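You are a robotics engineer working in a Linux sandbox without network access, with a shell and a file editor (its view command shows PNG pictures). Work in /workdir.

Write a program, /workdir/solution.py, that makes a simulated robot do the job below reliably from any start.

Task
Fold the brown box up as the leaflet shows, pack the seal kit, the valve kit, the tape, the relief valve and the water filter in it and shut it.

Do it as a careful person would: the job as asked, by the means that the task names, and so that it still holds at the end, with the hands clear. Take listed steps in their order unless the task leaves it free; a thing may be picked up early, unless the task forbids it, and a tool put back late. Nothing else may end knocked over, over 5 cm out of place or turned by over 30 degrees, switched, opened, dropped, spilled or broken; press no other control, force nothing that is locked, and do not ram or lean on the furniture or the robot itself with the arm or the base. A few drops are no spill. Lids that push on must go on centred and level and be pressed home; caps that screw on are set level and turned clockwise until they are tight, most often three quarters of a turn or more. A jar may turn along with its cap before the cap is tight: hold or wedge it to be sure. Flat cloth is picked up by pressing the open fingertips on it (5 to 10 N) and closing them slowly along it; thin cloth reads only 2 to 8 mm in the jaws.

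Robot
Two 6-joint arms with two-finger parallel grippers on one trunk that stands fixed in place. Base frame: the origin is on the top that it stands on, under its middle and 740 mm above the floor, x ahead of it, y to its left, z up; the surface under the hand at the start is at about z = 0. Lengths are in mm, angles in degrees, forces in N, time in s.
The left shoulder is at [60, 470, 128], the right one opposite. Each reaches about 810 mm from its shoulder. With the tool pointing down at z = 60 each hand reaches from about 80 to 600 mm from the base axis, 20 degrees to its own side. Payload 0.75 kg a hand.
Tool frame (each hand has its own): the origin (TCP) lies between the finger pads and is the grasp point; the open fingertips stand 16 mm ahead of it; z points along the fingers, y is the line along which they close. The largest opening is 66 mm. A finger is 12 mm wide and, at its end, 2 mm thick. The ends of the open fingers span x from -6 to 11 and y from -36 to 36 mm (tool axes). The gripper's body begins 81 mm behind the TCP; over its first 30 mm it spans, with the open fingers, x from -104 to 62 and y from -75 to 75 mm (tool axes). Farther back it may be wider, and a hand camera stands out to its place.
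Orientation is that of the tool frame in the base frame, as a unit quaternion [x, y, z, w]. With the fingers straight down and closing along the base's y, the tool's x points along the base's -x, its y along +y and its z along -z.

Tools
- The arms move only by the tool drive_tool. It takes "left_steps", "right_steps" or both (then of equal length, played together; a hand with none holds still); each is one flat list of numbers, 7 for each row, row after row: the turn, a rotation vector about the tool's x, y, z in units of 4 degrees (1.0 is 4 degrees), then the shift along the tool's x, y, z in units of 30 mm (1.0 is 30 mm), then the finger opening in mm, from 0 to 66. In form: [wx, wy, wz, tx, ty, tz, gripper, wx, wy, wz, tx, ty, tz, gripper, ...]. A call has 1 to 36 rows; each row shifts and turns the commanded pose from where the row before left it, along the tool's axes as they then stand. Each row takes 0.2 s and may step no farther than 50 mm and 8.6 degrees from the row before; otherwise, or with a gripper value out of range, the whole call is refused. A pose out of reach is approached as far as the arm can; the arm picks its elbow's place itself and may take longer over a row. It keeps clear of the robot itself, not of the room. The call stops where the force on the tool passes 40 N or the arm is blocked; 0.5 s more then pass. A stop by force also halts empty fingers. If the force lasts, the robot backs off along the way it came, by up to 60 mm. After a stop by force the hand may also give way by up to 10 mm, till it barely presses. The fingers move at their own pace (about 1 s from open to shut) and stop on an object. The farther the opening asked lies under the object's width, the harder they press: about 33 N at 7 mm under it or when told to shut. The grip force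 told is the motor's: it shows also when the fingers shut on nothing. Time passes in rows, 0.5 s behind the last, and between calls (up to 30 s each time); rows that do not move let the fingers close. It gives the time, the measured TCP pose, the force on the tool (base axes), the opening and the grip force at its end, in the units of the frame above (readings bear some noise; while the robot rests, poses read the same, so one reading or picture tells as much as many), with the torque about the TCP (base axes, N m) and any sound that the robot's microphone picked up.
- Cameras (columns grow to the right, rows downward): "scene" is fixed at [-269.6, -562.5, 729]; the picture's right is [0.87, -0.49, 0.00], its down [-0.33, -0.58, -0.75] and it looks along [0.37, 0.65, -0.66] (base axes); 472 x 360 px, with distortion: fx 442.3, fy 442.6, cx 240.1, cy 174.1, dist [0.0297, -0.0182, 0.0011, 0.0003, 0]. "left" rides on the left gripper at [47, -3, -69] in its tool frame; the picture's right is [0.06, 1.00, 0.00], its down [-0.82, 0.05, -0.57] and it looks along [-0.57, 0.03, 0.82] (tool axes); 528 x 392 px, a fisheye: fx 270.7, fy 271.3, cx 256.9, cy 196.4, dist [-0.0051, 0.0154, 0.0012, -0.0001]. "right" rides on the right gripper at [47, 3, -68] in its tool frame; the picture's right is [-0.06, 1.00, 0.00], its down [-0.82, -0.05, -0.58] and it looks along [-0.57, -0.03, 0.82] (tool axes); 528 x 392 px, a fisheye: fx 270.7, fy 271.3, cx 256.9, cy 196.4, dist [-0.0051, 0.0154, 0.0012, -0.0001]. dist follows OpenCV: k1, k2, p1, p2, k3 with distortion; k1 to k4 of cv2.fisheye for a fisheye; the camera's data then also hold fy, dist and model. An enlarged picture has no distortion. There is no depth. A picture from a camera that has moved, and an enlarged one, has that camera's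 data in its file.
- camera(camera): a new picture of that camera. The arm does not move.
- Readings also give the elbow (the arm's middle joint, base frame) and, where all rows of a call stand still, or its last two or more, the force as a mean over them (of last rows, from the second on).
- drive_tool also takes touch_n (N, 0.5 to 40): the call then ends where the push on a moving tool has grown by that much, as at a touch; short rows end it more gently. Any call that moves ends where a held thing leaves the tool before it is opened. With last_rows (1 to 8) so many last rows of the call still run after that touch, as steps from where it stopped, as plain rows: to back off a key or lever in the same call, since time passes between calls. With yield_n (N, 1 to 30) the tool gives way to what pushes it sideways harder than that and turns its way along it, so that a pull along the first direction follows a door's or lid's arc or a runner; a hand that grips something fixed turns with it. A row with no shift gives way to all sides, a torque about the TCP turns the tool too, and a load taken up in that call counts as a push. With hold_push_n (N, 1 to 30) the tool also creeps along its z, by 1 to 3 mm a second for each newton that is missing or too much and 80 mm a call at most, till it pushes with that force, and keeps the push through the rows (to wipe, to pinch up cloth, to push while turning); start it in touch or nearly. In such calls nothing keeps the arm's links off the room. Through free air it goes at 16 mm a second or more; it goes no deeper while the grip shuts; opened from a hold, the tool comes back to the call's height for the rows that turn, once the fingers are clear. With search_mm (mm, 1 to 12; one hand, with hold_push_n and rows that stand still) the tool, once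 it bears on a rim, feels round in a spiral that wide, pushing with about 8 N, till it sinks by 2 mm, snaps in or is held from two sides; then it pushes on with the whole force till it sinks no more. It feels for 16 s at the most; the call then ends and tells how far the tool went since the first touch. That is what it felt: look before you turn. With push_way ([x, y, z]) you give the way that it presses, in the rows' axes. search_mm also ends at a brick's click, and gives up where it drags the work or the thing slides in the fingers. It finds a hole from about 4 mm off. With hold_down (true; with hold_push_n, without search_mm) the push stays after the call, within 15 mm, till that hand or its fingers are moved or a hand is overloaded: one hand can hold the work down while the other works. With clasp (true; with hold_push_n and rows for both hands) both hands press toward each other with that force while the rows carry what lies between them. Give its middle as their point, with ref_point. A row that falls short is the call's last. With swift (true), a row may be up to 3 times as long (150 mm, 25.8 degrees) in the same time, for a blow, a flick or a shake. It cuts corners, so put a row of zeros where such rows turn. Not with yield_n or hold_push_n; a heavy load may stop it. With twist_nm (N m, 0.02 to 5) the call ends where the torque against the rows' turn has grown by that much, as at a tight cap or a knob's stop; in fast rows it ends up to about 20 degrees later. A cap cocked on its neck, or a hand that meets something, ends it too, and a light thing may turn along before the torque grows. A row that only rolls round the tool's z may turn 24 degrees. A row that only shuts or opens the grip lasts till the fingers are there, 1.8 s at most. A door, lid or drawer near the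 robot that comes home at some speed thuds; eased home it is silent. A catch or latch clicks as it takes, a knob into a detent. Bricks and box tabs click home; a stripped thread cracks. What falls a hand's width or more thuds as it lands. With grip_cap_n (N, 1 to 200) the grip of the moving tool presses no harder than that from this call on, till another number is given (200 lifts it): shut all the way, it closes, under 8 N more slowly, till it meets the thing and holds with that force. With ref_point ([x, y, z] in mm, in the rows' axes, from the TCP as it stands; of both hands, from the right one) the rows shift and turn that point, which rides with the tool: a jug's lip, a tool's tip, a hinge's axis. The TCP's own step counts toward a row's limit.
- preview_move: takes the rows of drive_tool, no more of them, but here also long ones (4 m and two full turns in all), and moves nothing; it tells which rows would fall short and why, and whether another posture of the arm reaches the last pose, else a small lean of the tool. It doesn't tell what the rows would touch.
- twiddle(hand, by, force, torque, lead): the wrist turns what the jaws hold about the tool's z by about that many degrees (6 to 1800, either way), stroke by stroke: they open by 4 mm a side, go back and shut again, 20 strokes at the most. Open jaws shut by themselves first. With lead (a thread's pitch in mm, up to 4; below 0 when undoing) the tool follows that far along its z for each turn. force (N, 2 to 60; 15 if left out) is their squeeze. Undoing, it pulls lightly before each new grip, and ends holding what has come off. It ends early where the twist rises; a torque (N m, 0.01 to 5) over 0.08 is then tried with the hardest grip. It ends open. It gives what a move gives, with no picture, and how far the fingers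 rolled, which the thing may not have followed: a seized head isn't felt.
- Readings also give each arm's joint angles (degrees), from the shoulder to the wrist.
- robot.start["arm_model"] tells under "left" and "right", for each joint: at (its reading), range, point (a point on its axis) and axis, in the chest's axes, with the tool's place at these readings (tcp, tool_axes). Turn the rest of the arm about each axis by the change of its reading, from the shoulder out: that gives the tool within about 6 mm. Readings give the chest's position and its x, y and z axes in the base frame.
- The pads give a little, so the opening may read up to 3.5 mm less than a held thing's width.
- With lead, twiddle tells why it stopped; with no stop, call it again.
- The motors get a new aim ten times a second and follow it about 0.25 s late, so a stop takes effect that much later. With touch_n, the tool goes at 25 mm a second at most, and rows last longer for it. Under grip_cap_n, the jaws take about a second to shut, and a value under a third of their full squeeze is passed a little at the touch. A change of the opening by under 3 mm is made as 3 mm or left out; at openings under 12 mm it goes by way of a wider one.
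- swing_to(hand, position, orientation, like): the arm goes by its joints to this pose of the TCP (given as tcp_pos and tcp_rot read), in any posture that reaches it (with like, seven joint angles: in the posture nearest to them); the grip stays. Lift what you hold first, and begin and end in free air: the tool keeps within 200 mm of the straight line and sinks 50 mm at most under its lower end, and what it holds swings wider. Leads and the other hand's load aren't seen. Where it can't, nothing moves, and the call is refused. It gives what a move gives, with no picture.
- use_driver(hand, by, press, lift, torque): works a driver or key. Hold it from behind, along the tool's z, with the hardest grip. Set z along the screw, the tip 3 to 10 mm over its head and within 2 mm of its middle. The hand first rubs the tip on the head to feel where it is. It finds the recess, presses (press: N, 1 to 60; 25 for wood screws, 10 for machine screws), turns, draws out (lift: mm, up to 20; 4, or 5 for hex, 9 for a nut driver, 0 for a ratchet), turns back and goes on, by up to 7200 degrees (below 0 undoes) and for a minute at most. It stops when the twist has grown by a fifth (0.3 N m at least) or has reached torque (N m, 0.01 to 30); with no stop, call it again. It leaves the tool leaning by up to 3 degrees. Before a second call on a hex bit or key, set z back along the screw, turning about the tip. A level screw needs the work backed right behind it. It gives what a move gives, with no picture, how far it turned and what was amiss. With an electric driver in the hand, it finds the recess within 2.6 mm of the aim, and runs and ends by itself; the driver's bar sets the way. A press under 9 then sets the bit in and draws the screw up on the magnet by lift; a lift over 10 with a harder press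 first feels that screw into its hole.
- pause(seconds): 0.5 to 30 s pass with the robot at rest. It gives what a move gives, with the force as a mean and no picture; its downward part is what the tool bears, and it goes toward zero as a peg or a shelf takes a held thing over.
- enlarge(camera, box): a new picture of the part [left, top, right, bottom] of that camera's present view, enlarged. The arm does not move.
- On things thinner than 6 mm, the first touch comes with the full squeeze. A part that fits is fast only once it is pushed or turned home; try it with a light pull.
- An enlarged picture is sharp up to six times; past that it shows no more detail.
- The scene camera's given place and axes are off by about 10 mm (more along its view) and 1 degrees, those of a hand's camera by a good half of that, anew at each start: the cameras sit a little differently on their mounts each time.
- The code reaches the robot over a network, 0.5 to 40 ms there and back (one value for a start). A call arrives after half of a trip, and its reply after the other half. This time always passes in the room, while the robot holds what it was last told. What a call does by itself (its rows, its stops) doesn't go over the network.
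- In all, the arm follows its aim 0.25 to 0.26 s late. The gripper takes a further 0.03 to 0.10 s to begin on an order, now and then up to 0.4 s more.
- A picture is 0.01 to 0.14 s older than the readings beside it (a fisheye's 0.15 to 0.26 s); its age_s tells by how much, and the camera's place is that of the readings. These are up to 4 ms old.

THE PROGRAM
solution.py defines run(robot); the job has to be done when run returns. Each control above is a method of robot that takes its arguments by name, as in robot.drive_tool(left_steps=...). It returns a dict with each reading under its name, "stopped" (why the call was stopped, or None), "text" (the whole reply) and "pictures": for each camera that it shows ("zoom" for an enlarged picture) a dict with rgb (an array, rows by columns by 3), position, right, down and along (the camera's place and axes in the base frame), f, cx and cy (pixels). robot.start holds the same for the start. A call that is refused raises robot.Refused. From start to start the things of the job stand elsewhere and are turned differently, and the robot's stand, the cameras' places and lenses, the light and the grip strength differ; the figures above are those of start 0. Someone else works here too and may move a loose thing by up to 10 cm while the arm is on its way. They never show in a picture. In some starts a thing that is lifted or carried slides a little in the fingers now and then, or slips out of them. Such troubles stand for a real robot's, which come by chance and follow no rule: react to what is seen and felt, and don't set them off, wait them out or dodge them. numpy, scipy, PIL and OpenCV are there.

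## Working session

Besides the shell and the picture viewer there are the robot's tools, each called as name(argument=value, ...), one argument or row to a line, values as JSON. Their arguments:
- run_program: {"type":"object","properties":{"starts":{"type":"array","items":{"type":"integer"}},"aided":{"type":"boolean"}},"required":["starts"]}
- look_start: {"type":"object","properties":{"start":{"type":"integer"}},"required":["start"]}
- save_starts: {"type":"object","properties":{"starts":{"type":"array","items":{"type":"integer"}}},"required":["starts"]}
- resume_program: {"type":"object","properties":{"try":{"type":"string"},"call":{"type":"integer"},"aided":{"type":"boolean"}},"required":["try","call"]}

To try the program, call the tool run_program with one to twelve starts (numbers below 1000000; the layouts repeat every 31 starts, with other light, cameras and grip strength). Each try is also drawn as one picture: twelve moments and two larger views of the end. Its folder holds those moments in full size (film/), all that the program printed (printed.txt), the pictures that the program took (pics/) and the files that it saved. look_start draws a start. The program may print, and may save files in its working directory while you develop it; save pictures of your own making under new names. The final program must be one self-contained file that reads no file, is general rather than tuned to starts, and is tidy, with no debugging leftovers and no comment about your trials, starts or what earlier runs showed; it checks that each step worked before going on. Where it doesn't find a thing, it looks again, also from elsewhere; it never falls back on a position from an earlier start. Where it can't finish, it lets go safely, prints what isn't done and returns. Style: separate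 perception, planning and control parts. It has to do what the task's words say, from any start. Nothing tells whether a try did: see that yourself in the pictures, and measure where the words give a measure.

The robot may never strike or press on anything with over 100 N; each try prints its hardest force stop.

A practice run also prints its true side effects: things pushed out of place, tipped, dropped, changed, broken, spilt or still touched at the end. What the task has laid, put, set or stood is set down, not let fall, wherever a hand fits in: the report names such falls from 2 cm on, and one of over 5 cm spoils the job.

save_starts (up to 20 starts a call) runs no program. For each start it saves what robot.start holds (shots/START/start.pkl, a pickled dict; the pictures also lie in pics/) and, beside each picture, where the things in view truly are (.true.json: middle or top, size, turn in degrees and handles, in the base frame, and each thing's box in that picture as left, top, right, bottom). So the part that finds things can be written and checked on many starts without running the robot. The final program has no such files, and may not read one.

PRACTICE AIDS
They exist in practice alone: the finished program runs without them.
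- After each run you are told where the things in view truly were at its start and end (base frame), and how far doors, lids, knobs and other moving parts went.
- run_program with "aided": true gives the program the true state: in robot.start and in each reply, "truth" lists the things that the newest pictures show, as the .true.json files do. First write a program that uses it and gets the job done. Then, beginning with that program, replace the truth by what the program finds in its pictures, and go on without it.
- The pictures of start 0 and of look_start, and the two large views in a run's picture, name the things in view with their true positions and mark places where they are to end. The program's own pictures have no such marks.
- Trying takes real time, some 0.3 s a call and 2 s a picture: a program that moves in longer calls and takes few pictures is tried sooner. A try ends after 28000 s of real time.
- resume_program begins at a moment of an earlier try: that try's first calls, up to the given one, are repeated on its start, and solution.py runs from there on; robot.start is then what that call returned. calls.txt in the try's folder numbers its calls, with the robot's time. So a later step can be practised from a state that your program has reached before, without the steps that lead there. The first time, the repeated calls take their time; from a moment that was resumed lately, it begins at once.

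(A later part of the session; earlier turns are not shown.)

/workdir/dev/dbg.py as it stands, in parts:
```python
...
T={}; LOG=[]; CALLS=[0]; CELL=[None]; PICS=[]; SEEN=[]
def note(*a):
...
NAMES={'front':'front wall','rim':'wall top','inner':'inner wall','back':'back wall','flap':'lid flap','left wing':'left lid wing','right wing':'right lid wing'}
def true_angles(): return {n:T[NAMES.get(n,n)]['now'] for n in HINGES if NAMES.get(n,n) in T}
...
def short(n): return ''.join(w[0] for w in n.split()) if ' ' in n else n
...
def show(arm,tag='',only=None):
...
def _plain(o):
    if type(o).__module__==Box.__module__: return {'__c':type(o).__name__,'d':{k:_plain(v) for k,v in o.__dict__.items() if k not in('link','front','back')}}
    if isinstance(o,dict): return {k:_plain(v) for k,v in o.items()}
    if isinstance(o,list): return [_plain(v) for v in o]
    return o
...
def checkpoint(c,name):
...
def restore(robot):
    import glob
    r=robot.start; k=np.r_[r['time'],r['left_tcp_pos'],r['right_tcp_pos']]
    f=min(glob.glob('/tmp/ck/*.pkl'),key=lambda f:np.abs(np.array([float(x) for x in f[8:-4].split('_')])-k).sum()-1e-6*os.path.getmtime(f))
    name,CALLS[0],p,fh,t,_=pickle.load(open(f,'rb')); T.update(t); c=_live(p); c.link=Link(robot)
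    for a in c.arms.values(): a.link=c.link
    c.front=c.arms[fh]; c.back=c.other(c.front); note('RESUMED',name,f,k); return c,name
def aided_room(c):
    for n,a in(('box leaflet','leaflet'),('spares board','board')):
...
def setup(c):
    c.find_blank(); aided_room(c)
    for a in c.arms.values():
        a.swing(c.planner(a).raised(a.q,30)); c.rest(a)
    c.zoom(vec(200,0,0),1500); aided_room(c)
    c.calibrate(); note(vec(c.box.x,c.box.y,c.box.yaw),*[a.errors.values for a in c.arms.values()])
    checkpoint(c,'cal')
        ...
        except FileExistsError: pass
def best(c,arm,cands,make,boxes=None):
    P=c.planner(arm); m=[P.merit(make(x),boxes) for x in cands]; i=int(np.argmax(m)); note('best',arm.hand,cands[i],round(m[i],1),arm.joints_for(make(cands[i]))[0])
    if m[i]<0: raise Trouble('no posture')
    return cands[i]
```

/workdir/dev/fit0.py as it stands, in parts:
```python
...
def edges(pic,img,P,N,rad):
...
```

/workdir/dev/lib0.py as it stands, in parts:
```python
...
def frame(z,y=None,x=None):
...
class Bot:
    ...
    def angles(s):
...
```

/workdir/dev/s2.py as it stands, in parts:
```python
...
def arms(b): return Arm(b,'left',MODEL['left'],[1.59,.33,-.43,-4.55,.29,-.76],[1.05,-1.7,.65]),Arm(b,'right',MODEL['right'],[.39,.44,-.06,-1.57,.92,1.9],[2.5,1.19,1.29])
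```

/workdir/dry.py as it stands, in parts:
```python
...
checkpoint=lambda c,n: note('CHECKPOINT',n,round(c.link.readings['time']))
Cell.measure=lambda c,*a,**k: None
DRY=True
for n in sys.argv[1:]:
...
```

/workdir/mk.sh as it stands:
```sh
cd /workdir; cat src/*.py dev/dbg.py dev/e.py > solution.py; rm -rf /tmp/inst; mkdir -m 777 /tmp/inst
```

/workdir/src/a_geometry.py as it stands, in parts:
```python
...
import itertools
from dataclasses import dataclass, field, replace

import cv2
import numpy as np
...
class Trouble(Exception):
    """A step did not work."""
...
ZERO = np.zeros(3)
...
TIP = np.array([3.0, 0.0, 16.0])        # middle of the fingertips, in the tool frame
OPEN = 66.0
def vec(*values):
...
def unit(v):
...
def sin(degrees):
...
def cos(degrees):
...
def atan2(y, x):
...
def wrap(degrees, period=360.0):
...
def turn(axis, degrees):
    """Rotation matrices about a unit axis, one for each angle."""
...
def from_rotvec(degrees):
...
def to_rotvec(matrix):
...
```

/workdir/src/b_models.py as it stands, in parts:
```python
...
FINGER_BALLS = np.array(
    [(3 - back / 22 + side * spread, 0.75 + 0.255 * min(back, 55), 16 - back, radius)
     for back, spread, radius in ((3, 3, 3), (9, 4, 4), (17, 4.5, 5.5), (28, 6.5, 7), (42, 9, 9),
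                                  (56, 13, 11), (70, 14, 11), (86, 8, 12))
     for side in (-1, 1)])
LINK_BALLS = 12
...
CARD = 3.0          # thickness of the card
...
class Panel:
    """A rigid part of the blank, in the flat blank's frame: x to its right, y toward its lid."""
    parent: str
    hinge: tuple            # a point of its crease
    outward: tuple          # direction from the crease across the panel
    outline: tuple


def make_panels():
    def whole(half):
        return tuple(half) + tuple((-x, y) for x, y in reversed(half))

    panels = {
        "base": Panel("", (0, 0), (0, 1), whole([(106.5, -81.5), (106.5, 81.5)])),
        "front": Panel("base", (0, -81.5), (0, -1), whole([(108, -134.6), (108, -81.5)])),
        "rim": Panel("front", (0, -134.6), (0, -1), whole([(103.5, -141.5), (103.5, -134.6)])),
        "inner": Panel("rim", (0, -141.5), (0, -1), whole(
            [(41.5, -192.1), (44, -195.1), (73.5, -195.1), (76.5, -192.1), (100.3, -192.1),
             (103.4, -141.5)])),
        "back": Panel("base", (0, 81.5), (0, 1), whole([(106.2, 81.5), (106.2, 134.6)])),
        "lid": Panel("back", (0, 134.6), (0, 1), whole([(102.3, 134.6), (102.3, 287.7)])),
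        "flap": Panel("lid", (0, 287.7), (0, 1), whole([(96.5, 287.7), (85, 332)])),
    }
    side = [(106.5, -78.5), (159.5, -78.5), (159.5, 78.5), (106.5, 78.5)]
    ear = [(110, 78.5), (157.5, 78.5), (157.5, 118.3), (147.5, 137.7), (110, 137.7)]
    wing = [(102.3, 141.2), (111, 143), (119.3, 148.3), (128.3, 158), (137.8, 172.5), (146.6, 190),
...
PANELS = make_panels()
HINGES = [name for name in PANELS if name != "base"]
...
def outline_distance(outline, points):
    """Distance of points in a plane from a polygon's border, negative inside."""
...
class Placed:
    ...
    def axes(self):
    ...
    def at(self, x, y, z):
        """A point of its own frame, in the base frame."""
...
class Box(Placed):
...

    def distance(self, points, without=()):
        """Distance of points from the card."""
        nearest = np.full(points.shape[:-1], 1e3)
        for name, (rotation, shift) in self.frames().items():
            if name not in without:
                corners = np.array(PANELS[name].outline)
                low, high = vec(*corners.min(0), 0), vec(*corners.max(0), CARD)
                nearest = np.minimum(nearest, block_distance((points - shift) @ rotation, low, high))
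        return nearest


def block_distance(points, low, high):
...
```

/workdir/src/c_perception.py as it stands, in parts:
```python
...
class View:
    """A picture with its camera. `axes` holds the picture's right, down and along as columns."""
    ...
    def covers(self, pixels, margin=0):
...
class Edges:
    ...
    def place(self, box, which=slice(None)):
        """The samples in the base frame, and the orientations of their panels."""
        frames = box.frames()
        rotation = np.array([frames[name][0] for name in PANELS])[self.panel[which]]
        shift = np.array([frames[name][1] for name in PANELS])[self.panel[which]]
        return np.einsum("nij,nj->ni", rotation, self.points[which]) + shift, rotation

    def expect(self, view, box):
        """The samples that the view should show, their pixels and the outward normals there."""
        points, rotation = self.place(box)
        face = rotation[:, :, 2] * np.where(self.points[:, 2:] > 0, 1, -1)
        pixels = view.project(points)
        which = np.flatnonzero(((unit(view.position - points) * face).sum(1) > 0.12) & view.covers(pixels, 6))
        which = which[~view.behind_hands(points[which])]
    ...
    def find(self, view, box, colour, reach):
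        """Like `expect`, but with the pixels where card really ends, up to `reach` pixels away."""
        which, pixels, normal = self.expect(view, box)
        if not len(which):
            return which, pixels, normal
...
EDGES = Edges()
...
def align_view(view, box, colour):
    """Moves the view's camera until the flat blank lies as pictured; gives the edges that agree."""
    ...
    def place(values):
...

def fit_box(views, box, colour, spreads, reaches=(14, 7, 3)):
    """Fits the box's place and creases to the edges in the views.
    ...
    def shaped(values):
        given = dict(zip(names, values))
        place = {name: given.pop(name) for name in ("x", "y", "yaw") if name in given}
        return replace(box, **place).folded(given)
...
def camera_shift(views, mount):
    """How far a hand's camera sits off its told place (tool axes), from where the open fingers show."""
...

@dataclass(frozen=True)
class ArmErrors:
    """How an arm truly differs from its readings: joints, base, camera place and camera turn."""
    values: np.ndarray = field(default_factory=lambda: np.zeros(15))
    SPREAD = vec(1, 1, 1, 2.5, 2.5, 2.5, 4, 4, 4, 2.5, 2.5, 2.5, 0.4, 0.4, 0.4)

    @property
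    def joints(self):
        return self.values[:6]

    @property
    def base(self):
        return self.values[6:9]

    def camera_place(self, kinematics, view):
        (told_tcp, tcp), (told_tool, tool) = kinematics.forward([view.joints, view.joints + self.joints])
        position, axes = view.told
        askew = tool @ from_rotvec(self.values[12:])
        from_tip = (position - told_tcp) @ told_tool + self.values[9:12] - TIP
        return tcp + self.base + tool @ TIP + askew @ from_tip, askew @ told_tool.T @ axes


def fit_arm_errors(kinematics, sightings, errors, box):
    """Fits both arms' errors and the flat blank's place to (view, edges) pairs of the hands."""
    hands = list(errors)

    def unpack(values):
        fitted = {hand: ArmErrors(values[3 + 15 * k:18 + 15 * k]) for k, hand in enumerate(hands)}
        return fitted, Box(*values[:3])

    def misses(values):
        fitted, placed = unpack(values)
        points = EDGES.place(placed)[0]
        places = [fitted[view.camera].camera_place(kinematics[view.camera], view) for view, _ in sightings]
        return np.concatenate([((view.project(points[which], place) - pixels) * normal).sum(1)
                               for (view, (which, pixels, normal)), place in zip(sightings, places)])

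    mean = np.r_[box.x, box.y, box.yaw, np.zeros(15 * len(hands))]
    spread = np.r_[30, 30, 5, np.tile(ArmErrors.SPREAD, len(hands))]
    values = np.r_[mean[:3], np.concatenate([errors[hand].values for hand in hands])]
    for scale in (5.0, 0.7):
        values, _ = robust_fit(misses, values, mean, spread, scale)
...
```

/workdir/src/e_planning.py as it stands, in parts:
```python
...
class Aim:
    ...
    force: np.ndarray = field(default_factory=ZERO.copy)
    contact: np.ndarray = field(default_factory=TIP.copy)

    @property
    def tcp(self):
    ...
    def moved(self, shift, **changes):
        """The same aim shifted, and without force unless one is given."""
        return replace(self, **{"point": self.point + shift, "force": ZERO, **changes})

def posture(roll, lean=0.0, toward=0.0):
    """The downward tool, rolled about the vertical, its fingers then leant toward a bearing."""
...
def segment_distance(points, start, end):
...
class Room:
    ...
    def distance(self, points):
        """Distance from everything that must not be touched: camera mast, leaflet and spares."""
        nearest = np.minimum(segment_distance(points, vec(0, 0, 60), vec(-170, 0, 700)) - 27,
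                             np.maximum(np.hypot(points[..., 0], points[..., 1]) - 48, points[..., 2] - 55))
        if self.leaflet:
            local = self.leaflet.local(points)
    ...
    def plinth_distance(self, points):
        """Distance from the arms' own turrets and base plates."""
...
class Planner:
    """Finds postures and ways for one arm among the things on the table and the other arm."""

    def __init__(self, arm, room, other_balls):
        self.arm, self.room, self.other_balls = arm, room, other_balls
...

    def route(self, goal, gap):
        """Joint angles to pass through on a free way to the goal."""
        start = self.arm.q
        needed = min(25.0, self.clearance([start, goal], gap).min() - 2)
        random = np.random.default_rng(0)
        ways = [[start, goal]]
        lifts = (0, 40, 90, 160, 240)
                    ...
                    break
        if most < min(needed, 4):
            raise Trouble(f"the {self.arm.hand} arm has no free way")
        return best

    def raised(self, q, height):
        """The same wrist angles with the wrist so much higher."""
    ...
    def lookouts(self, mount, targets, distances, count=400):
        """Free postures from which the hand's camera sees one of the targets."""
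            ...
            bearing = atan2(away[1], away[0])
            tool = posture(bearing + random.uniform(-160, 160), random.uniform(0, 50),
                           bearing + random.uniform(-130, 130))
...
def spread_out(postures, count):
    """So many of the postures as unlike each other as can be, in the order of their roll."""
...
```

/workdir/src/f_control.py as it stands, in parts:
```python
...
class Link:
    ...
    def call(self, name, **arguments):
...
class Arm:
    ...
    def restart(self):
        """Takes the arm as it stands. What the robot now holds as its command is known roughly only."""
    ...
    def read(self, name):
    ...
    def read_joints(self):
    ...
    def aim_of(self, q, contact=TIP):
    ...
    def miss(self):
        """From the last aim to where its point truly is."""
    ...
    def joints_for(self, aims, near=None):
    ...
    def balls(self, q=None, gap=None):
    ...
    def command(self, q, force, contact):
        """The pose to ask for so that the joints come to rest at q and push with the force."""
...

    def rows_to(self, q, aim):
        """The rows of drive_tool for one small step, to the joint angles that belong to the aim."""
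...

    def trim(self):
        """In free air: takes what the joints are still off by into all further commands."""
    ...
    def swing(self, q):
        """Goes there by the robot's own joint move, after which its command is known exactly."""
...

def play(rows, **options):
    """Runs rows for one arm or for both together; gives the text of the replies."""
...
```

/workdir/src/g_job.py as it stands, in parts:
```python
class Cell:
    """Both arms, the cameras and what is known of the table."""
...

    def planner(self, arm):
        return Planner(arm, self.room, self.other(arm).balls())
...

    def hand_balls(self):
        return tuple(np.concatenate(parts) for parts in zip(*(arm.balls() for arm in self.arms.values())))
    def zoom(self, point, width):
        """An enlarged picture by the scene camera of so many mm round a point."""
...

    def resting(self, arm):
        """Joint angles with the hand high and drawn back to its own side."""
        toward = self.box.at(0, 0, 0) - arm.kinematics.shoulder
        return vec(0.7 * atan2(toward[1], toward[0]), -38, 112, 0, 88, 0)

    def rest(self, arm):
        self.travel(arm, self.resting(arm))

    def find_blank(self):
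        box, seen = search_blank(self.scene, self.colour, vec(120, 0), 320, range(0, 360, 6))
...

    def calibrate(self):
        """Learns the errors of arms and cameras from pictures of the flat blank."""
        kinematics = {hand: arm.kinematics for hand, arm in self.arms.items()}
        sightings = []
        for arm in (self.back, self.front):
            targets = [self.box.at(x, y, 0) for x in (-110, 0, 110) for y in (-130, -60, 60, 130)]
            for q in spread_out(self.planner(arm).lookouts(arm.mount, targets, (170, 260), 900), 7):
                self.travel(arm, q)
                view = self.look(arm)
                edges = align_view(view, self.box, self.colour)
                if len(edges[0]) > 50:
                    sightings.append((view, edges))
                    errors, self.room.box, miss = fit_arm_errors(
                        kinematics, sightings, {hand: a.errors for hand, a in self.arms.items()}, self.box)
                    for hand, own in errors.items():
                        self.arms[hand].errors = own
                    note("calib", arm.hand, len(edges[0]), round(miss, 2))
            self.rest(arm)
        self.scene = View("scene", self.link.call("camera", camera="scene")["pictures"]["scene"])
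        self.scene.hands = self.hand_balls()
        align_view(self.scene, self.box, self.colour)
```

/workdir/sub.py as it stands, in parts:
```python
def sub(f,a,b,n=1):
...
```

```bash
cd /workdir
python3 - <<'E'
from sub import sub
import re
f='src/b_models.py'
s=open(f).read()
a=s.index('@dataclass(frozen=True)\nclass Box'); b=s.index('    def distance(self, points, without')
s=s[:a]+'''@dataclass(frozen=True)
class Box(Placed):
    """Where the box stands, how far each crease is folded and how far its front is tipped up."""
    angles: dict = field(default_factory=lambda: dict.fromkeys(HINGES, 0.0))
    tip: float = 0.0
    z: float = 0.0

    def folded(self, angles):
        return replace(self, angles={**self.angles, **angles})

    def tipped(self, by, about):
        """The box rocked on the crease of the panel `about`."""
        crease = vec(*PANELS[about].hinge, CARD / 2)
        box = replace(self, tip=self.tip + by)
        return box.moved(self.point(about, crease) - box.point(about, crease))

    def moved(self, shift):
        return replace(self, x=self.x + shift[0], y=self.y + shift[1], z=self.z + shift[2])

    @cached_property
    def frames(self):
        """For each panel the rotation and shift from the flat blank's frame to the base frame."""
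        pivot, tipped = vec(*PANELS["back"].hinge, CARD / 2), self.axes @ turn(X, -self.tip)
        frames = {"base": (tipped, self.at(*pivot) + self.z * Z - tipped @ pivot)}
        for name in HINGES:
            panel = PANELS[name]
            rotation, shift = frames[panel.parent]
            own = rotation @ turn(panel.axis, self.angles[name])
            frames[name] = own, shift + (rotation - own) @ vec(*panel.hinge, CARD / 2)
        return frames

    def point(self, panel, flat):
        """Where a point of the flat blank is now."""
        rotation, shift = self.frames[panel]
        return flat @ rotation.T + shift

    def directions(self, panel):
        """Away from the panel's crease, and out of its inner face."""
        rotation = self.frames[panel][0]
        return rotation @ vec(*PANELS[panel].outward, 0), rotation[:, 2]

'''+s[b:]
s=s.replace('self.frames().items()','self.frames.items()').replace('''    outline: tuple

''','''    outline: tuple

    @property
    def axis(self):
        return vec(self.outward[1], -self.outward[0], 0)

    @property
    def moment(self):
        """What it takes to fold the crease, in N mm."""
        return 1.7 * np.ptp(np.array(self.outline) @ self.axis[:2])

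    def spot(self, out, along, z=0.0):
        """A point so far out from the crease and along it; z is 0 on the outer face."""
        return vec(*self.hinge, z) + out * vec(*self.outward, 0) + along * self.axis

    def width(self, along):
        outs = np.arange(1, 160, 0.5)
        return outs[(outline_distance(self.outline, self.spot(outs[:, None], along)) > 0).argmax()] - 0.25

''',1)
s=s.replace('''    def distance(self, points, without=()):
        """Distance of points from the card."""
        nearest = np.full(points.shape[:-1], 1e3)
        for name, (rotation, shift) in self.frames.items():
            if name not in without:
                corners = np.array(PANELS[name].outline)
                low, high = vec(*corners.min(0), 0), vec(*corners.max(0), CARD)
                nearest = np.minimum(nearest, block_distance((points - shift) @ rotation, low, high))
''','''    def distance(self, points, panels=PANELS):
        """Distance of points from the card."""
        nearest = np.full(points.shape[:-1], 1e3)
        for name in panels:
            rotation, shift = self.frames[name]
            corners = np.array(PANELS[name].outline)
            low, high = vec(*corners.min(0), 0), vec(*corners.max(0), CARD)
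            nearest = np.minimum(nearest, block_distance((points - shift) @ rotation, low, high))
''')
open(f,'w').write(s)
sub('src/a_geometry.py','field, replace\n','field, replace\nfrom functools import cached_property\n')
f='src/c_perception.py'
s=open(f).read().replace('box.frames()','box.frames')
s=s.replace('for name in ("x", "y", "yaw") if name in given','for name in names if name not in HINGES')
s=s.replace('SPREAD = vec(1, 1, 1, 2.5, 2.5, 2.5, 4, 4, 4, 2.5, 2.5, 2.5, 0.4, 0.4, 0.4)','SPREAD = vec(1, 1, 1, 3, 3, 3, 1.5, 1.5, 1.5, 0.4, 0.4, 0.4, 0.4, 0.4, 0.4)')
s=s.replace('''    """Fits both arms' errors and the flat blank's place to (view, edges) pairs of the hands."""''','''    """Refines both arms' errors and the flat blank's place from (view, edges) pairs of the hands."""''')
s=s.replace('''    mean = np.r_[box.x, box.y, box.yaw, np.zeros(15 * len(hands))]
    spread = np.r_[30, 30, 5, np.tile(ArmErrors.SPREAD, len(hands))]
    values = np.r_[mean[:3], np.concatenate([errors[hand].values for hand in hands])]
    for scale in (5.0, 0.7):''','''    values = mean = np.r_[box.x, box.y, box.yaw, np.concatenate([errors[hand].values for hand in hands])]
    spread = np.r_[30, 30, 5, np.tile(ArmErrors.SPREAD, len(hands))]
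    for scale in (10.0, 2.5, 0.7):''')
s=s.replace('''def fit_box(views''','''def agreement(views, box, colour, panels, reach=4):
    """How many edge samples of these panels the views should show, and how many they do show."""
    indices = [list(PANELS).index(name) for name in panels]
    expected = found = 0
    for view in views:
        samples = EDGES.expect(view, box, np.isin(EDGES.panel, indices))
        expected += len(samples[0])
        found += len(EDGES.trace(view, samples, colour, reach)[0])
    return expected, found


def scan_crease(views, box, colour, name, angles):
    """The box with the crease at that one of the angles which suits the views best."""
    carried = [name]
    for other, panel in PANELS.items():
        if panel.parent in carried:
            carried.append(other)

    def fitness(angle):
        expected, found = agreement(views, box.folded({name: angle}), colour, carried)
        return (found + 1) / (expected + 6) - abs(angle - box.angles[name]) / 1000

    return box.folded({name: float(max(angles, key=fitness))})


def fit_box(views''')
s=s.replace('def expect(self, view, box):','def expect(self, view, box, wanted=True):').replace('''        which = np.flatnonzero(((unit(view.position - points) * face).sum(1) > 0.12) & view.covers(pixels, 6))''','''        facing = (unit(view.position - points) * face).sum(1) > 0.12
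        which = np.flatnonzero(wanted & facing & view.covers(pixels, 6))''')
s=s.replace('''        """Like `expect`, but with the pixels where card really ends, up to `reach` pixels away."""
        which, pixels, normal = self.expect(view, box)
''','''        return self.trace(view, self.expect(view, box), colour, reach)

    @staticmethod
    def trace(view, samples, colour, reach):
        """Those of the expected samples where card really ends within `reach` pixels, and where."""
        which, pixels, normal = samples
''')
open(f,'w').write(s)

f='src/f_control.py'
s=open(f).read()
a=s.index('    def rows_to('); b=s.index('    def trim(')
s=s[:a]+'''    def advance(self, q, aim):
        """Takes one small step as commanded; gives its shift and turn in the tool's former axes."""
        self.lead = np.clip(self.lead + (q - self.q) / 0.08, -1, 1)
        self.q, self.aim = q, aim
        self.gap = self.gap if aim.gap is None else aim.gap
        (tcp, tool), self.commanded = self.commanded, self.command(q, aim.force, aim.contact)
        return (self.commanded[0] - tcp) @ tool, to_rotvec(tool.T @ self.commanded[1])

    def steps_along(self, aims, speed=60.0):
        """Steps that run straight from aim to aim at so many mm a second."""
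        steps, last = [], self.aim
        for aim in aims:
            start = last.tcp + last.tool @ aim.contact
            twist = to_rotvec(last.tool.T @ aim.tool)
            pace = aim.speed or speed
            count = 1 + int(max(np.linalg.norm(aim.point - start) / (0.2 * pace),
                                np.linalg.norm(twist) / min(7.0, 0.3 * pace),
                                np.linalg.norm(aim.force - last.force) / 6))
            for share in np.arange(1, count + 1) / count:
                steps.append(replace(aim, point=start + share * (aim.point - start),
                                     tool=last.tool @ from_rotvec(share * twist),
                                     force=last.force + share * (aim.force - last.force)))
            last = aim
        joints = self.joints_for(steps, self.q)
        if self.kinematics.room(joints).min() < min(0, self.kinematics.room(self.q)) - 1:
            raise Trouble(f"the {self.hand} arm does not reach")
        return list(zip(joints, steps))

    def steps_through(self, way, gap=None):
        """Steps that run through a list of joint angles, easing in and out."""
        way = np.array(way)
        change = np.abs(np.diff(way, axis=0))
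        length = np.r_[0, np.cumsum(np.linalg.norm(change / vec(4.5, 5, 7, 8, 9, 8), axis=1) + 1e-6)]
        pace = np.ones(int(length[-1]) + 3)
        pace[[0, -2, -1]] = 0.5, 0.6, 0.25
        along = np.cumsum(pace) / pace.sum() * length[-1]
        joints = np.array([np.interp(along, length, way[:, k]) for k in range(6)]).T
        return [(q, replace(self.aim_of(q), gap=gap)) for q in joints]

    def follow(self, aims, speed=60.0, rest=0, **options):
        return play({self: self.steps_along(aims, speed)}, rest, **options)

    def shift(self, by, speed=60.0, rest=0, **changes):
        return self.follow([self.aim.moved(by, **changes)], speed, rest)

    def grip(self, gap, **options):
        """Moves the fingers only; gives the opening that they come to."""
        play({self: [(self.q, replace(self.aim, gap=gap))]}, **options)
        return self.read("finger_gap")

'''+s[b:s.index('def play(')]+'''def play(steps, rest=0, **options):
    """Runs steps for one arm or for both together, then so many still rows; gives the replies' text."""
    link = next(iter(steps)).link
    rows = {arm: [] for arm in steps}
    for index in range(max(map(len, steps.values())) + rest):
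        moves = {arm: arm.advance(*own[min(index, len(own) - 1)]) for arm, own in steps.items()}
        parts = 1 + int(max(max(np.linalg.norm(shift) / 48, np.linalg.norm(twist) / 8.4)
                            for shift, twist in moves.values()))
        for arm, (shift, twist) in moves.items():
            rows[arm] += [[*(twist / parts / 4), *(shift / parts / 30 @ from_rotvec(twist * k / parts)), arm.gap]
                          for k in range(parts)]
    text = ""
    for first in range(0, max(map(len, rows.values())), 36):
        batch = {f"{arm.hand}_steps": np.ravel(own[first:first + 36]).tolist() for arm, own in rows.items()}
        reply = link.call("drive_tool", **batch, **options)
        text += reply["text"]
        if reply["stopped"] or "out of reach" in reply["text"]:
            for arm in rows:
                arm.restart()
            raise Trouble(reply["stopped"] or "a move fell short")
    return text
'''
open(f,'w').write(s)

f='src/e_planning.py'
s=open(f).read()
s=s.replace('''    contact: np.ndarray = field(default_factory=TIP.copy)
''','''    contact: np.ndarray = field(default_factory=TIP.copy)
    speed: float = None
''').replace('''and without force unless one is given."""
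        return replace(self, **{"point": self.point + shift, "force": ZERO, **changes})''','''and without force or speed of its own unless they are given."""
        return replace(self, **{"point": self.point + shift, "force": ZERO, "speed": None, **changes})''')
a=s.index('    def __init__(self, arm, room, other_balls)'); b=s.index('    def route(')
s=s[:a]+'''    def __init__(self, arm, room, other_balls=None):
        self.arm, self.room, self.other_balls = arm, room, other_balls

    def clearance(self, q, gap, box=None, spared=None):
        """Free space round the arm for each row of joint angles.

        With `spared`, the fingers are at work: they may touch the table and all panels but those.
        """
        centres, radii = self.arm.balls(np.atleast_2d(q), gap)
        box, fingers = box or self.room.box, 2 * len(FINGER_BALLS)
        free = np.minimum(centres[..., 2], box.distance(centres))
        if spared is not None:
            free[:, :fingers] = box.distance(centres[:, :fingers], spared) + 8
        free = np.minimum(free, self.room.distance(centres))
        free[:, :-LINK_BALLS] = np.minimum(free, self.room.plinth_distance(centres))[:, :-LINK_BALLS]
        if self.other_balls:
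            between = cdist(centres.reshape(-1, 3), self.other_balls[0]) - self.other_balls[1]
            free = np.minimum(free, between.min(1).reshape(free.shape) - 5)
        return (free - radii).min(1)

    def ease(self, q):
        """For each row of joint angles, a penalty for awkward joints, in mm of free space."""
        room = self.arm.kinematics.room(q)
        awkward = np.maximum(12 - room, 0) + np.maximum(30 - q[:, 4], 0) + np.maximum(50 - q[:, 2], 0)
        return np.where((room < 2) | (q[:, 4] < 12), -100.0, -0.2 * awkward - 0.01 * np.abs(q[:, 3]))

    def assess(self, motions, boxes, spared=()):
        """For motions of equally many aims: their merits, and the balls that the arm sweeps."""
        count = len(motions[0])
        q = self.arm.joints_for([aim for motion in motions for aim in motion])
        merits = self.ease(q).reshape(-1, count).min(1)
        q = q.reshape(-1, count, 6)
        merits -= 100 * (np.abs(np.diff(q, axis=1)).max((1, 2), initial=0) > 120)
        merits -= 0.01 * np.abs(q[:, 0] - self.arm.q).sum(1)
        free, swept = np.full(len(motions), AMPLE), []
        for k, aim in enumerate(motions[0]):
            gap = self.arm.gap if aim.gap is None else aim.gap
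            for box in boxes:
                free = np.minimum(free, self.clearance(q[:, k], gap, box, spared))
            swept.append(self.arm.balls(q[:, k], gap))
        return merits + free, np.concatenate([c for c, _ in swept], 1), np.concatenate([r for _, r in swept])

'''+s[b:]
s=s.replace('''@dataclass(frozen=True)
class Aim:''','''AMPLE = 18.0        # more free space than this round an arm counts for nothing


@dataclass(frozen=True)
class Aim:''')
s=s.replace('''    def route(self, goal, gap):
        """Joint angles to pass through on a free way to the goal."""
        start = self.arm.q
''','''    def route(self, goal, gap):
        """Joint angles to pass through on a free way to the goal, or None."""
        start = self.arm.q
        if self.clearance(goal, gap)[0] < -3:
            return None
''').replace('''        if most < min(needed, 4):
            raise Trouble(f"the {self.arm.hand} arm has no free way")
        return best
''','''        return best if most >= min(needed, 4) else None
''').replace('random.uniform(-160, 160), random','random.uniform(-110, 110), random')
s+='''

def best_pair(first, second):
    """Indices of the best motions of two arms that keep clear of each other, given `assess` of each."""
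    (merits, centres, radii), (other_merits, other_centres, other_radii) = first, second
    others = np.argsort(-other_merits)[:300]
    best = -np.inf, 0, 0
    for index in np.argsort(-merits)[:12]:
        apart = (cdist(other_centres[others].reshape(-1, 3), centres[index]) - radii).min(1)
        apart = np.minimum((apart.reshape(len(others), -1) - other_radii).min(1) - 5, AMPLE)
        parts = np.array([np.full(len(others), merits[index]), other_merits[others], apart])
        total = parts.min(0) + 0.3 * (parts.mean(0) - parts.min(0))
        best = max(best, (total.max(), index, others[total.argmax()]))
    note("pair", round(best[0], 1), round(merits[best[1]], 1), round(other_merits[best[2]], 1))
    if best[0] < 1:
        raise Trouble("the hands have no room to work together")
    return best[1:]


def facing(fingers, closing):
    """The tool whose fingers point one way and close along another."""
    return np.column_stack([np.cross(closing, fingers), closing, fingers])


def across(box, panel, lean, side):
    """The tool that closes across a panel's crease, its fingers leaning toward the box's middle."""
    outward = box.axes @ vec(*PANELS[panel].outward, 0)
    return facing(-Z * cos(lean) - outward * sin(lean), side * (outward * cos(lean) - Z * sin(lean)))


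def pressing_aims(box, panel, spots, shoulder):
    """Ways to press a panel down with both open fingertips at one of the spots."""
    aims = []
    for spot, lean, aside, roll in itertools.product(spots, (10, 22, 34, 46), (-40, -20, 0, 20, 40), (0, 180)):
        point = box.point(panel, spot) + 4.75 * sin(lean) * Z
        toward = atan2(*(point - shoulder)[1::-1]) + aside
        aims.append(Aim(point, posture(toward + roll, lean, toward), OPEN))
    return aims


def lifting_aims(box, crease, panel, along, side, height, squeeze):
    """One open finger is set on the table at a panel's edge, pressed against it and taken up with it."""
    tool, contact = across(box, panel, 12, side), TIP + side * OPEN / 2 * Y
    edge = PANELS[panel].spot(PANELS[panel].width(along), along)
    start, outward = box.point(panel, edge), box.axes @ vec(*PANELS[panel].outward, 0)
    lever = (edge - PANELS[crease].spot(0, 0)) @ vec(*PANELS[crease].outward, 0)
    down = Aim(start * vec(1, 1, 0), tool, OPEN, -10 * Z - squeeze * outward, contact, 10)
    aims = [down.moved(6 * outward, force=-10 * Z, speed=15), down]
    for rise in np.linspace(0, height, 9)[1:]:
        bend = np.degrees(np.arcsin(rise / lever))
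        bent = box.folded({crease: box.angles[crease] + bend})
        out, inner = bent.directions(panel)
        force = min(1, bend / 20) * 0.8 * PANELS[crease].moment / lever * inner - squeeze * out
        aims.append(replace(down, point=bent.point(panel, edge) - start * Z, force=force, speed=15))
    return aims


def pushing_aim(box, panel, along, side, lean, overlap, push=0.0, squeeze=0.0):
    """Shut fingers behind a panel's free edge, their tips `overlap` beyond it."""
    tool = across(box, panel, lean, side)
    out, inner = box.directions(panel)
    face = -tool[:, 2] * cos(22) - side * tool[:, 1] * sin(22)
    edge = box.point(panel, PANELS[panel].spot(PANELS[panel].width(along), along))
    up = face if face @ inner > 0 else out
    if up[2] > 0:
        overlap = min(overlap, (edge[2] - 1) / up[2])
    return Aim(edge - overlap * up, tool, 0.0, push * inner - squeeze * out, TIP - 1.3 * side * Y)


def folding_aims(box, panel, along, side, angle, lean=20):
    """Shut fingers take a panel from where it stands round to the angle."""
    start, push = box.angles[panel], PANELS[panel].moment / (PANELS[panel].width(along) - 10)
    return [pushing_aim(box.folded({panel: a}), panel, along, side, lean, 14,
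                        push * min(1, (a - start) / 25), max(0, 7 - a / 9))
            for a in np.linspace(start, angle, 10)]


def ear_aims(box, ear, tool, angle):
    """Shut fingers, dipped behind a standing ear's top edge, take it round to the angle."""
    wall, start = PANELS[ear].parent, box.angles[ear]
    top = PANELS[ear].spot(36, 0) + 23.5 * vec(*PANELS[wall].outward, 0)
    aims = []
    for a in np.linspace(start, angle, 9):
        share = min(1, (a - start) / 30)
        bent = box.folded({ear: a, wall: box.angles[wall] + share * (91 - box.angles[wall])})
        inner = bent.directions(ear)[1]
        aims.append(Aim(bent.point(ear, top) - 11 * inner, tool, 0.0, 2 * share * inner, TIP - 16 * Z))
    return [aims[0].moved(-7 * box.directions(ear)[1])] + aims


def pinching_aims(box, panel, alongs, depth):
    """Ways to take a wall between the fingers from its free edge."""
    out, inner = box.directions(panel)
    return [Aim(box.point(panel, PANELS[panel].spot(PANELS[panel].width(along) - depth, along, CARD / 2)),
                facing(turn(inner, lean) @ -out, side * inner), 26.0)
            for along, lean, side in itertools.product(alongs, (0, -15, 15, -30, 30), (1, -1))]


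def carried(aim, box, there):
    """The aim of a hand that holds the box, once the box has got there."""
    (rotation, shift), (new_rotation, new_shift) = box.frames["base"], there.frames["base"]
    change = new_rotation @ rotation.T
    return Aim(change @ (aim.point - shift) + new_shift, change @ aim.tool, aim.gap, contact=aim.contact)


def berth(room, wish, rising, spots=()):
    """A place near the wished one where the box is clear of things.

    Flat card slides under the robot's feet: only the `rising` panels and the fingers' `spots`
    (base frame) have to be clear of those.
    """
    points = np.vstack([EDGES.place(wish)[0][::5], *spots, wish.point("base", vec(108, -83, 0)),
                        wish.point("base", vec(-108, -83, 0))])
    high = np.ones(len(points), bool)
    high[:len(EDGES.panel[::5])] = np.isin(np.array(list(PANELS))[EDGES.panel[::5]], rising)
    changes = np.array(list(itertools.product(range(-42, 43, 6), range(-60, 61, 6), range(-12, 13, 4))), float)
    middle = wish.at(0, 0, 0)
    places = (np.einsum("nij,pj->npi", turn(Z, changes[:, 2]), points - middle)
              + middle + (changes * vec(1, 1, 0))[:, None])
    free = np.minimum.reduce([room.things_distance(places).min(1), room.distance(places[:, high]).min(1),
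                              room.plinth_distance(places[:, high]).min(1)])
    best = (np.minimum(free, 14) - 0.05 * np.linalg.norm(changes * vec(1, 1, 3), axis=1)).argmax()
    note("berth", changes[best], round(free[best]))
    return replace(wish.moved(changes[best] * vec(1, 1, 0)), yaw=wish.yaw + changes[best, 2])
'''
s=s.replace('''        nearest = np.minimum(segment_distance(points, vec(0, 0, 60), vec(-170, 0, 700)) - 27,
                             np.maximum(np.hypot(points[..., 0], points[..., 1]) - 48, points[..., 2] - 55))
        if self.leaflet:''','''        return np.minimum.reduce([
            self.things_distance(points), segment_distance(points, vec(0, 0, 60), vec(-170, 0, 700)) - 27,
            np.maximum(np.hypot(points[..., 0], points[..., 1]) - 48, points[..., 2] - 55)])

    def things_distance(self, points):
        nearest = np.full(points.shape[:-1], 1e3)
        if self.leaflet:''')
open(f,'w').write(s)

f='src/g_job.py'
s=open(f).read()
a=s.index('    def planner('); b=s.index('    def hand_balls(')
s=s[:a]+'''    def assess(self, arm, motions, boxes=None, spared=()):
        return Planner(arm, self.room).assess(motions, boxes or [self.box], spared)

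    def travel(self, goals):
        """Takes one arm or both through free air to their aims: together if they can, else in turn."""
        joints = {arm: arm.joints_for([aim])[0] for arm, aim in goals.items()}
        gaps = {arm: max(arm.read("finger_gap"), aim.gap or 0) for arm, aim in goals.items()}

        def steps(arm, other_balls=None):
            way = Planner(arm, self.room, other_balls).route(joints[arm], gaps[arm])
            return way and arm.steps_through(way, goals[arm].gap)

        for arm in goals:
            arm.bias = np.zeros(6)
        if len(goals) == 2:
            both = {arm: steps(arm) for arm in goals}
            if all(both.values()) and self.pass_freely(both, gaps):
                play(both)
                return
        for first in goals:
            second = self.other(first)
            plan = {first: steps(first, second.balls())}
            if plan[first] and second in goals:
                plan[second] = steps(second, first.balls(joints[first], gaps[first]))
            if all(plan.values()):
                for arm, own in plan.items():
                    play({arm: own})
                return
        raise Trouble("an arm has no free way")

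    @staticmethod
    def pass_freely(steps, gaps):
        apart = []
        for index in range(max(map(len, steps.values()))):
            (centres, radii), (other_centres, other_radii) = (
                arm.balls(own[min(index, len(own) - 1)][0], gaps[arm]) for arm, own in steps.items())
            apart.append((cdist(centres, other_centres) - radii[:, None] - other_radii).min())
        return min(apart) > max(8, min(35, apart[0] - 2, apart[-1] - 2))

    def look(self, arm):
        """A picture by the hand's camera, with that camera's true place."""
        view = View(arm.hand, self.link.call("camera", camera=arm.hand)["pictures"][arm.hand])
        view.joints = arm.read_joints()
        view.position, view.axes = arm.errors.camera_place(arm.kinematics, view)
        view.hands = self.hand_balls()
        return view

    def wait(self, seconds=0.5):
        return self.link.call("pause", seconds=seconds)["text"]

'''+s[b:s.index('    def resting(')]+'''    def resting(self, arm):
        """The open hand high and drawn back to its own side."""
        toward = self.box.at(0, 0, 0) - arm.kinematics.shoulder
        return replace(arm.aim_of(vec(0.8 * atan2(toward[1], toward[0]), -28, 108, 0, 85, 0)), gap=OPEN)

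    def rest(self):
        self.travel({arm: self.resting(arm) for arm in self.arms.values()})

'''+s[s.index('    def find_blank('):s.index('    def calibrate(')]+'''    def calibrate(self):
        """Learns the errors of arms and cameras from pictures of the flat blank."""
        postures = []
        for arm, end in ((self.back, 1), (self.front, -1)):
            targets = [self.box.at(x, end * y, 0) for x in (-110, 0, 110) for y in (-30, 60, 130)]
            postures.append(spread_out(Planner(arm, self.room).lookouts(arm.mount, targets, (170, 260), 900), 5))
        views = []
        for pair in zip(*postures):
            goals = {arm: arm.aim_of(q) for arm, q in zip((self.back, self.front), pair)}
            crowded = Planner(self.back, self.room, self.front.balls(pair[1])).clearance(pair[0], OPEN)[0] < 40
            for lookers in ([[arm] for arm in goals] if crowded else [goals]):
                try:
                    self.travel({arm: goals[arm] if arm in lookers else self.resting(arm) for arm in goals})
                except Trouble:
                    continue
                self.wait()
                views += [self.look(arm) for arm in lookers]
        errors = {}
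        for hand, arm in self.arms.items():
            shift, contrast = camera_shift([view for view in views if view.camera == hand], arm.mount)
            errors[hand] = ArmErrors(np.r_[np.zeros(9), shift, ZERO])
        for view in views:
            view.position, view.axes = errors[view.camera].camera_place(self.arms[view.camera].kinematics, view)
        sightings = [(view, align_view(view, self.box, self.colour)) for view in views]
        errors, self.room.box, miss = fit_arm_errors(
            {hand: arm.kinematics for hand, arm in self.arms.items()},
            [(view, edges) for view, edges in sightings if len(edges[0]) > 50], errors, self.box)
        note("calib", [len(edges[0]) for _, edges in sightings], round(miss, 2))
        for hand, arm in self.arms.items():
            arm.errors = errors[hand]
        self.rest()
        self.scene = View("scene", self.link.call("camera", camera="scene")["pictures"]["scene"])
        self.scene.hands = self.hand_balls()
        align_view(self.scene, self.box, self.colour)

    def measure(self, doubtful=(), loose=(), slack=5.0):
        """Looks with all cameras where the box is. `doubtful` creases may stand at any angle."""
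        self.wait()
        views = [self.look(arm) for arm in self.arms.values()] + [self.zoom(self.box.at(0, 30, 30), 560)]
        box = self.box
        for name in doubtful:
            box = scan_crease(views, box, self.colour, name, range(0, 121, 4))
        spreads = {"x": slack, "y": slack, "yaw": slack / 2.5, **dict.fromkeys([*doubtful, *loose], 5.0)}
        self.room.box, _ = fit_box(views, box, self.colour, spreads)
'''
open(f,'w').write(s)
E
mv src/g_job.py src/g_cell.py
cat > src/h_job.py <<'E'


# ======================================================================================
# The job
# ======================================================================================

class Job:
    """The steps of the leaflet, the packing and the shutting."""

    def __init__(self, cell):
        self.cell = cell
        self.mirror = np.sign(cell.back.kinematics.shoulder[1])
        self.far, self.near = ("right", "left") if self.mirror > 0 else ("left", "right")
        self.set = 0.58         # share of a held fold that stays

    @property
    def box(self):
        return self.cell.box

    def expect(self, angles):
        self.cell.room.box = self.box.folded(angles)

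    def station(self, x, y, yaw):
        """The box at a place that is given as for a lid that points to the robot's left."""
        yaw = self.box.yaw + wrap(90 - self.mirror * (90 - yaw) - self.box.yaw)
        return replace(self.box, x=x, y=self.mirror * y, yaw=yaw)

    def take_stand(self, folder, styles, motion, panel, spots, boxes, spared):
        """Brings one hand over the start of a motion and the other over a spot to hold the box by."""
        cell, holder = self.cell, self.cell.other(folder)
        holds = pressing_aims(boxes[0], panel, spots, holder.kinematics.shoulder)
        motions = [motion(style) for style in styles]
        chosen, hold = best_pair(cell.assess(folder, motions, boxes[:1]),
                                 cell.assess(holder, [[aim] for aim in holds], boxes, spared))
        cell.travel({folder: motions[chosen][0], holder: holds[hold].moved(20 * Z)})
        folder.trim()
        holder.trim()
        return styles[chosen], holds[hold]

    def hold(self, holder, aim, press):
        holder.follow([aim.moved(3 * Z), aim.moved(ZERO, speed=20), aim.moved(ZERO, force=-press * Z)])

    def work(self, folder, aims, speed=60.0):
        """Moves the folding hand while the holding hand leans against its push."""
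        holder = self.cell.other(folder)
        steps = folder.steps_along(aims, speed)
        against = [(holder.q, replace(holder.aim, force=holder.aim.force * Z - aim.force * vec(0.55, 0.55, 0)))
                   for _, aim in steps]
        return play({folder: steps, holder: against})

    def withdraw(self, heights):
        """Lifts hands straight up to the given heights."""
        play({arm: arm.steps_along([arm.aim.moved(ZERO), arm.aim.moved(max(0, z - arm.aim.point[2]) * Z)], 100)
              for arm, z in heights.items()})

    def lift_edge(self, folder, aims):
        """Runs `lifting_aims` at the height at which the finger feels the table, and lets go."""
        folder.follow([aims[0].moved(5 * Z), aims[0]])
        level = np.clip(folder.miss()[2], -2, 3) * Z
        show(folder, "down")
        self.work(folder, [replace(aims[1], point=aims[1].point + level)])
        show(folder, "push")
        self.work(folder, [replace(aim, point=aim.point + level) for aim in aims[2:]])
        show(folder, "lift")
        self.work(folder, [folder.aim.moved(ZERO), folder.aim.moved(22 * unit(aims[0].point - aims[1].point))])

    def overfold(self, folder, aims, seconds=6.0):
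        """Runs a fold, holds it until it has set and backs off along the same way."""
        self.work(folder, aims)
        show(folder, "over")
        if np.linalg.norm(folder.miss()) > 2:
            folder.trim()
            self.work(folder, aims[-1:])
        self.cell.wait(seconds)
        show(folder, "held")

    def fold_side(self, name):
        """Leaflet step 2."""
        cell, panel = self.cell, PANELS[name]
        folder, holder = cell.back, cell.front

        def lifting(style):
            return lifting_aims(self.box, name, name, *style, height=33, squeeze=20)

        def motion(style):
            return [lifting(style)[0].moved(25 * Z)] + lifting(style)[::4] + folding_aims(self.box, name, *style, 132)[::3]

        spots = [panel.spot(-inside, along, CARD) for inside in (105, 120, 135, 150) for along in (-15, 0, 15)]
        style, hold = self.take_stand(folder, list(itertools.product((0, -15, 15), (1, -1))), motion, "base", spots,
                                      [self.box, self.box.folded({name: 132})], [])
        self.hold(holder, hold, 28)
        cell.measure()
        for _ in range(6):
            if self.box.angles[name] < 7:
                self.lift_edge(folder, lifting(style))
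                self.expect({name: 14})
            else:
                aims = folding_aims(self.box, name, *style, 132)
                outward = self.box.axes @ vec(*panel.outward, 0)
                folder.follow([aims[0].moved(12 * outward + 12 * Z)], rest=3)
                self.overfold(folder, [aims[0].moved(7 * outward)] + aims)
                self.expect({name: self.set * 132})
                self.work(folder, [aim.moved(4 * outward) for aim in folding_aims(self.box, name, *style, 132)[::-3]]
                          + [folding_aims(self.box, name, *style, 132)[0].moved(12 * outward + 30 * Z)], 90)
            cell.measure([name])
            if self.box.angles[name] > 62:
                self.withdraw({holder: 25, folder: 75})
                return
        raise Trouble(f"the {name} does not stand")

    def fold_ear(self, name):
        """Leaflet step 3."""
        cell = self.cell
        folder, holder = cell.back, cell.front
        tools = [posture(roll, lean, toward) for roll in range(0, 360, 30)
                 for lean, toward in [(0, 0)] + [(18, toward) for toward in range(0, 360, 45)]]

        def motion(tool):
            aims = ear_aims(self.box, name, tool, 140)
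            return [aims[0].moved(30 * Z)] + aims[::3]

        spots = [vec(x, y, CARD) for x in (-45, -20, 0, 20, 45) for y in (-55, -20, 15, 50)]
        standing = [other for other in HINGES if "side" in other or "ear" in other]
        tool, hold = self.take_stand(folder, tools, motion, "base", spots,
                                     [self.box, self.box.folded({name: 140})], standing)
        self.hold(holder, hold, 14)
        angle = 82 / self.set
        for _ in range(3):
            aims = ear_aims(self.box, name, tool, angle)
            self.overfold(folder, [aims[0].moved(30 * Z)] + aims, 5.0)
            self.work(folder, [aim.moved(ZERO) for aim in aims[:3:-1]] + [aims[4].moved(35 * Z)], 90)
            self.expect({name: 82})
            cell.measure([name], [PANELS[name].parent])
            if self.box.angles[name] > 70:
                self.withdraw({holder: 25})
                return
            angle = min(160, angle + (82 - self.box.angles[name]) / self.set)
        raise Trouble(f"the {name} does not stay in")

    def slide(self, wall, *places):
        """Takes the box by a standing wall and slides it through the places."""
        cell, arm, box = self.cell, self.cell.back, self.box
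        grips = pinching_aims(box, wall, (0, -30, 30), 22)
        motions = [[grip.moved(-45 * grip.tool[:, 2]), grip] + [carried(grip, box, there) for there in places]
                   for grip in grips]
        merits = cell.assess(arm, motions)[0]
        above, grip, *way = motions[merits.argmax()]
        note("slide", round(merits.max(), 1))
        cell.travel({arm: above, cell.front: cell.resting(cell.front)})
        arm.trim()
        arm.follow([grip])
        arm.grip(0)
        show(arm, "grip")
        arm.follow([aim.moved(2 * Z, gap=0) for aim in (grip, *way)], 70)
        show(arm, "slid")
        arm.grip(grip.gap)
        cell.room.box = places[-1]
        arm.shift(-45 * arm.aim.tool[:, 2], 100)
        cell.measure([], [wall], 8)

    def stand_walls(self):
        self.fold_side(f"{self.far} side")
        checkpoint(self.cell, "side1")
        walls = [name for name in HINGES if "side" in name or "ear" in name]
        self.slide(f"{self.far} side", berth(self.cell.room, self.station(70, 180, -3), walls))
        self.fold_side(f"{self.near} side")
        checkpoint(self.cell, "side2")
        for name in (f"{self.near} front ear", f"{self.near} back ear", f"{self.far} back ear", f"{self.far} front ear"):
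            self.fold_ear(name)
        checkpoint(self.cell, "ears")
E
python3 - <<'E'
from sub import sub
f='dev/dbg.py'
s=open(f).read()
s=s.replace('''    for a in c.arms.values():
        a.swing(c.planner(a).raised(a.q,30)); c.rest(a)
''','''    for a in c.arms.values(): a.swing(Planner(a,c.room).raised(a.q,30))
    c.rest()
''').replace("; note(vec(c.box.x,c.box.y,c.box.yaw),*[a.errors.values for a in c.arms.values()])","; aided_room(c); c.off=vec(c.box.x,c.box.y,c.box.yaw)-vec(*T['brown box']['centre'][:2],T['brown box']['yaw'])")
s=s.replace("('link','front','back')","('link','front','back','frames')")
s=s[:s.index('def best(')]+'''_measure=Cell.measure
USE_TRUTH=True
def _dmeasure(c,doubtful=(),loose=(),*a,**k):
    if 'DRY' in globals(): return
    r=_measure(c,doubtful,loose,*a,**k); b=c.box; ta=true_angles()
    d=vec(b.x,b.y,b.yaw)-vec(*T['brown box']['centre'][:2],T['brown box']['yaw'])-c.off; d[2]=wrap(d[2])
    note(f"meas #{CALLS[0]} t{c.link.readings['time']:.0f}",d,*[f"{short(n)} {b.angles[n]:.0f}/{ta.get(n,-99):.0f}" for n in (*doubtful,*loose)])
    bad={n:ta[n] for n in (*doubtful,*loose) if NAMES.get(n,n) in SEEN and abs(ta[n]-b.angles[n])>6}
    if USE_TRUTH and bad: note('  BAD',bad); c.room.box=b.folded(bad)
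    return r
Cell.measure=_dmeasure
'''
open(f,'w').write(s)
sub('dry.py','Cell.measure=lambda c,*a,**k: None\n','')
E
cat > dev/e.py <<'E'
def exp(c,at):
    if at is None: setup(c)
    Job(c).stand_walls()
E
./mk.sh; L=900 python3 dry.py 4 2
```

```text
== 4 CHECKPOINT cal 7
pair 16.4 16.5 16.2
CHECKPOINT side1 32
berth [0. 0. 0.] 21
slide 17.6
pair 16.2 16.0 16.3
CHECKPOINT side2 74
pair 14.9 14.2 16.8
pair 17.1 16.9 17.6
pair 17.1 16.9 17.6
pair 0.6 16.3 0.5
EXC best_pair:871 < take_stand:1339 < fold_ear:1430 < stand_walls:1475 < exp:1576 < run:1547 Trouble: the hands have no room to work together
real 7 cpu 8 [56 180 6] 

== 2 CHECKPOINT cal 7
pair 16.4 16.2 16.5
CHECKPOINT side1 36
berth [0. 0. 0.] 21
slide 17.7
pair 16.2 16.0 16.2
CHECKPOINT side2 75
pair 14.9 14.2 16.8
pair 17.1 16.9 17.6
pair 17.1 16.9 17.6
pair 0.6 16.3 0.4
EXC best_pair:871 < take_stand:1339 < fold_ear:1430 < stand_walls:1475 < exp:1576 < run:1547 Trouble: the hands have no room to work together
real 7 cpu 16 [186 -96 -165] 
```

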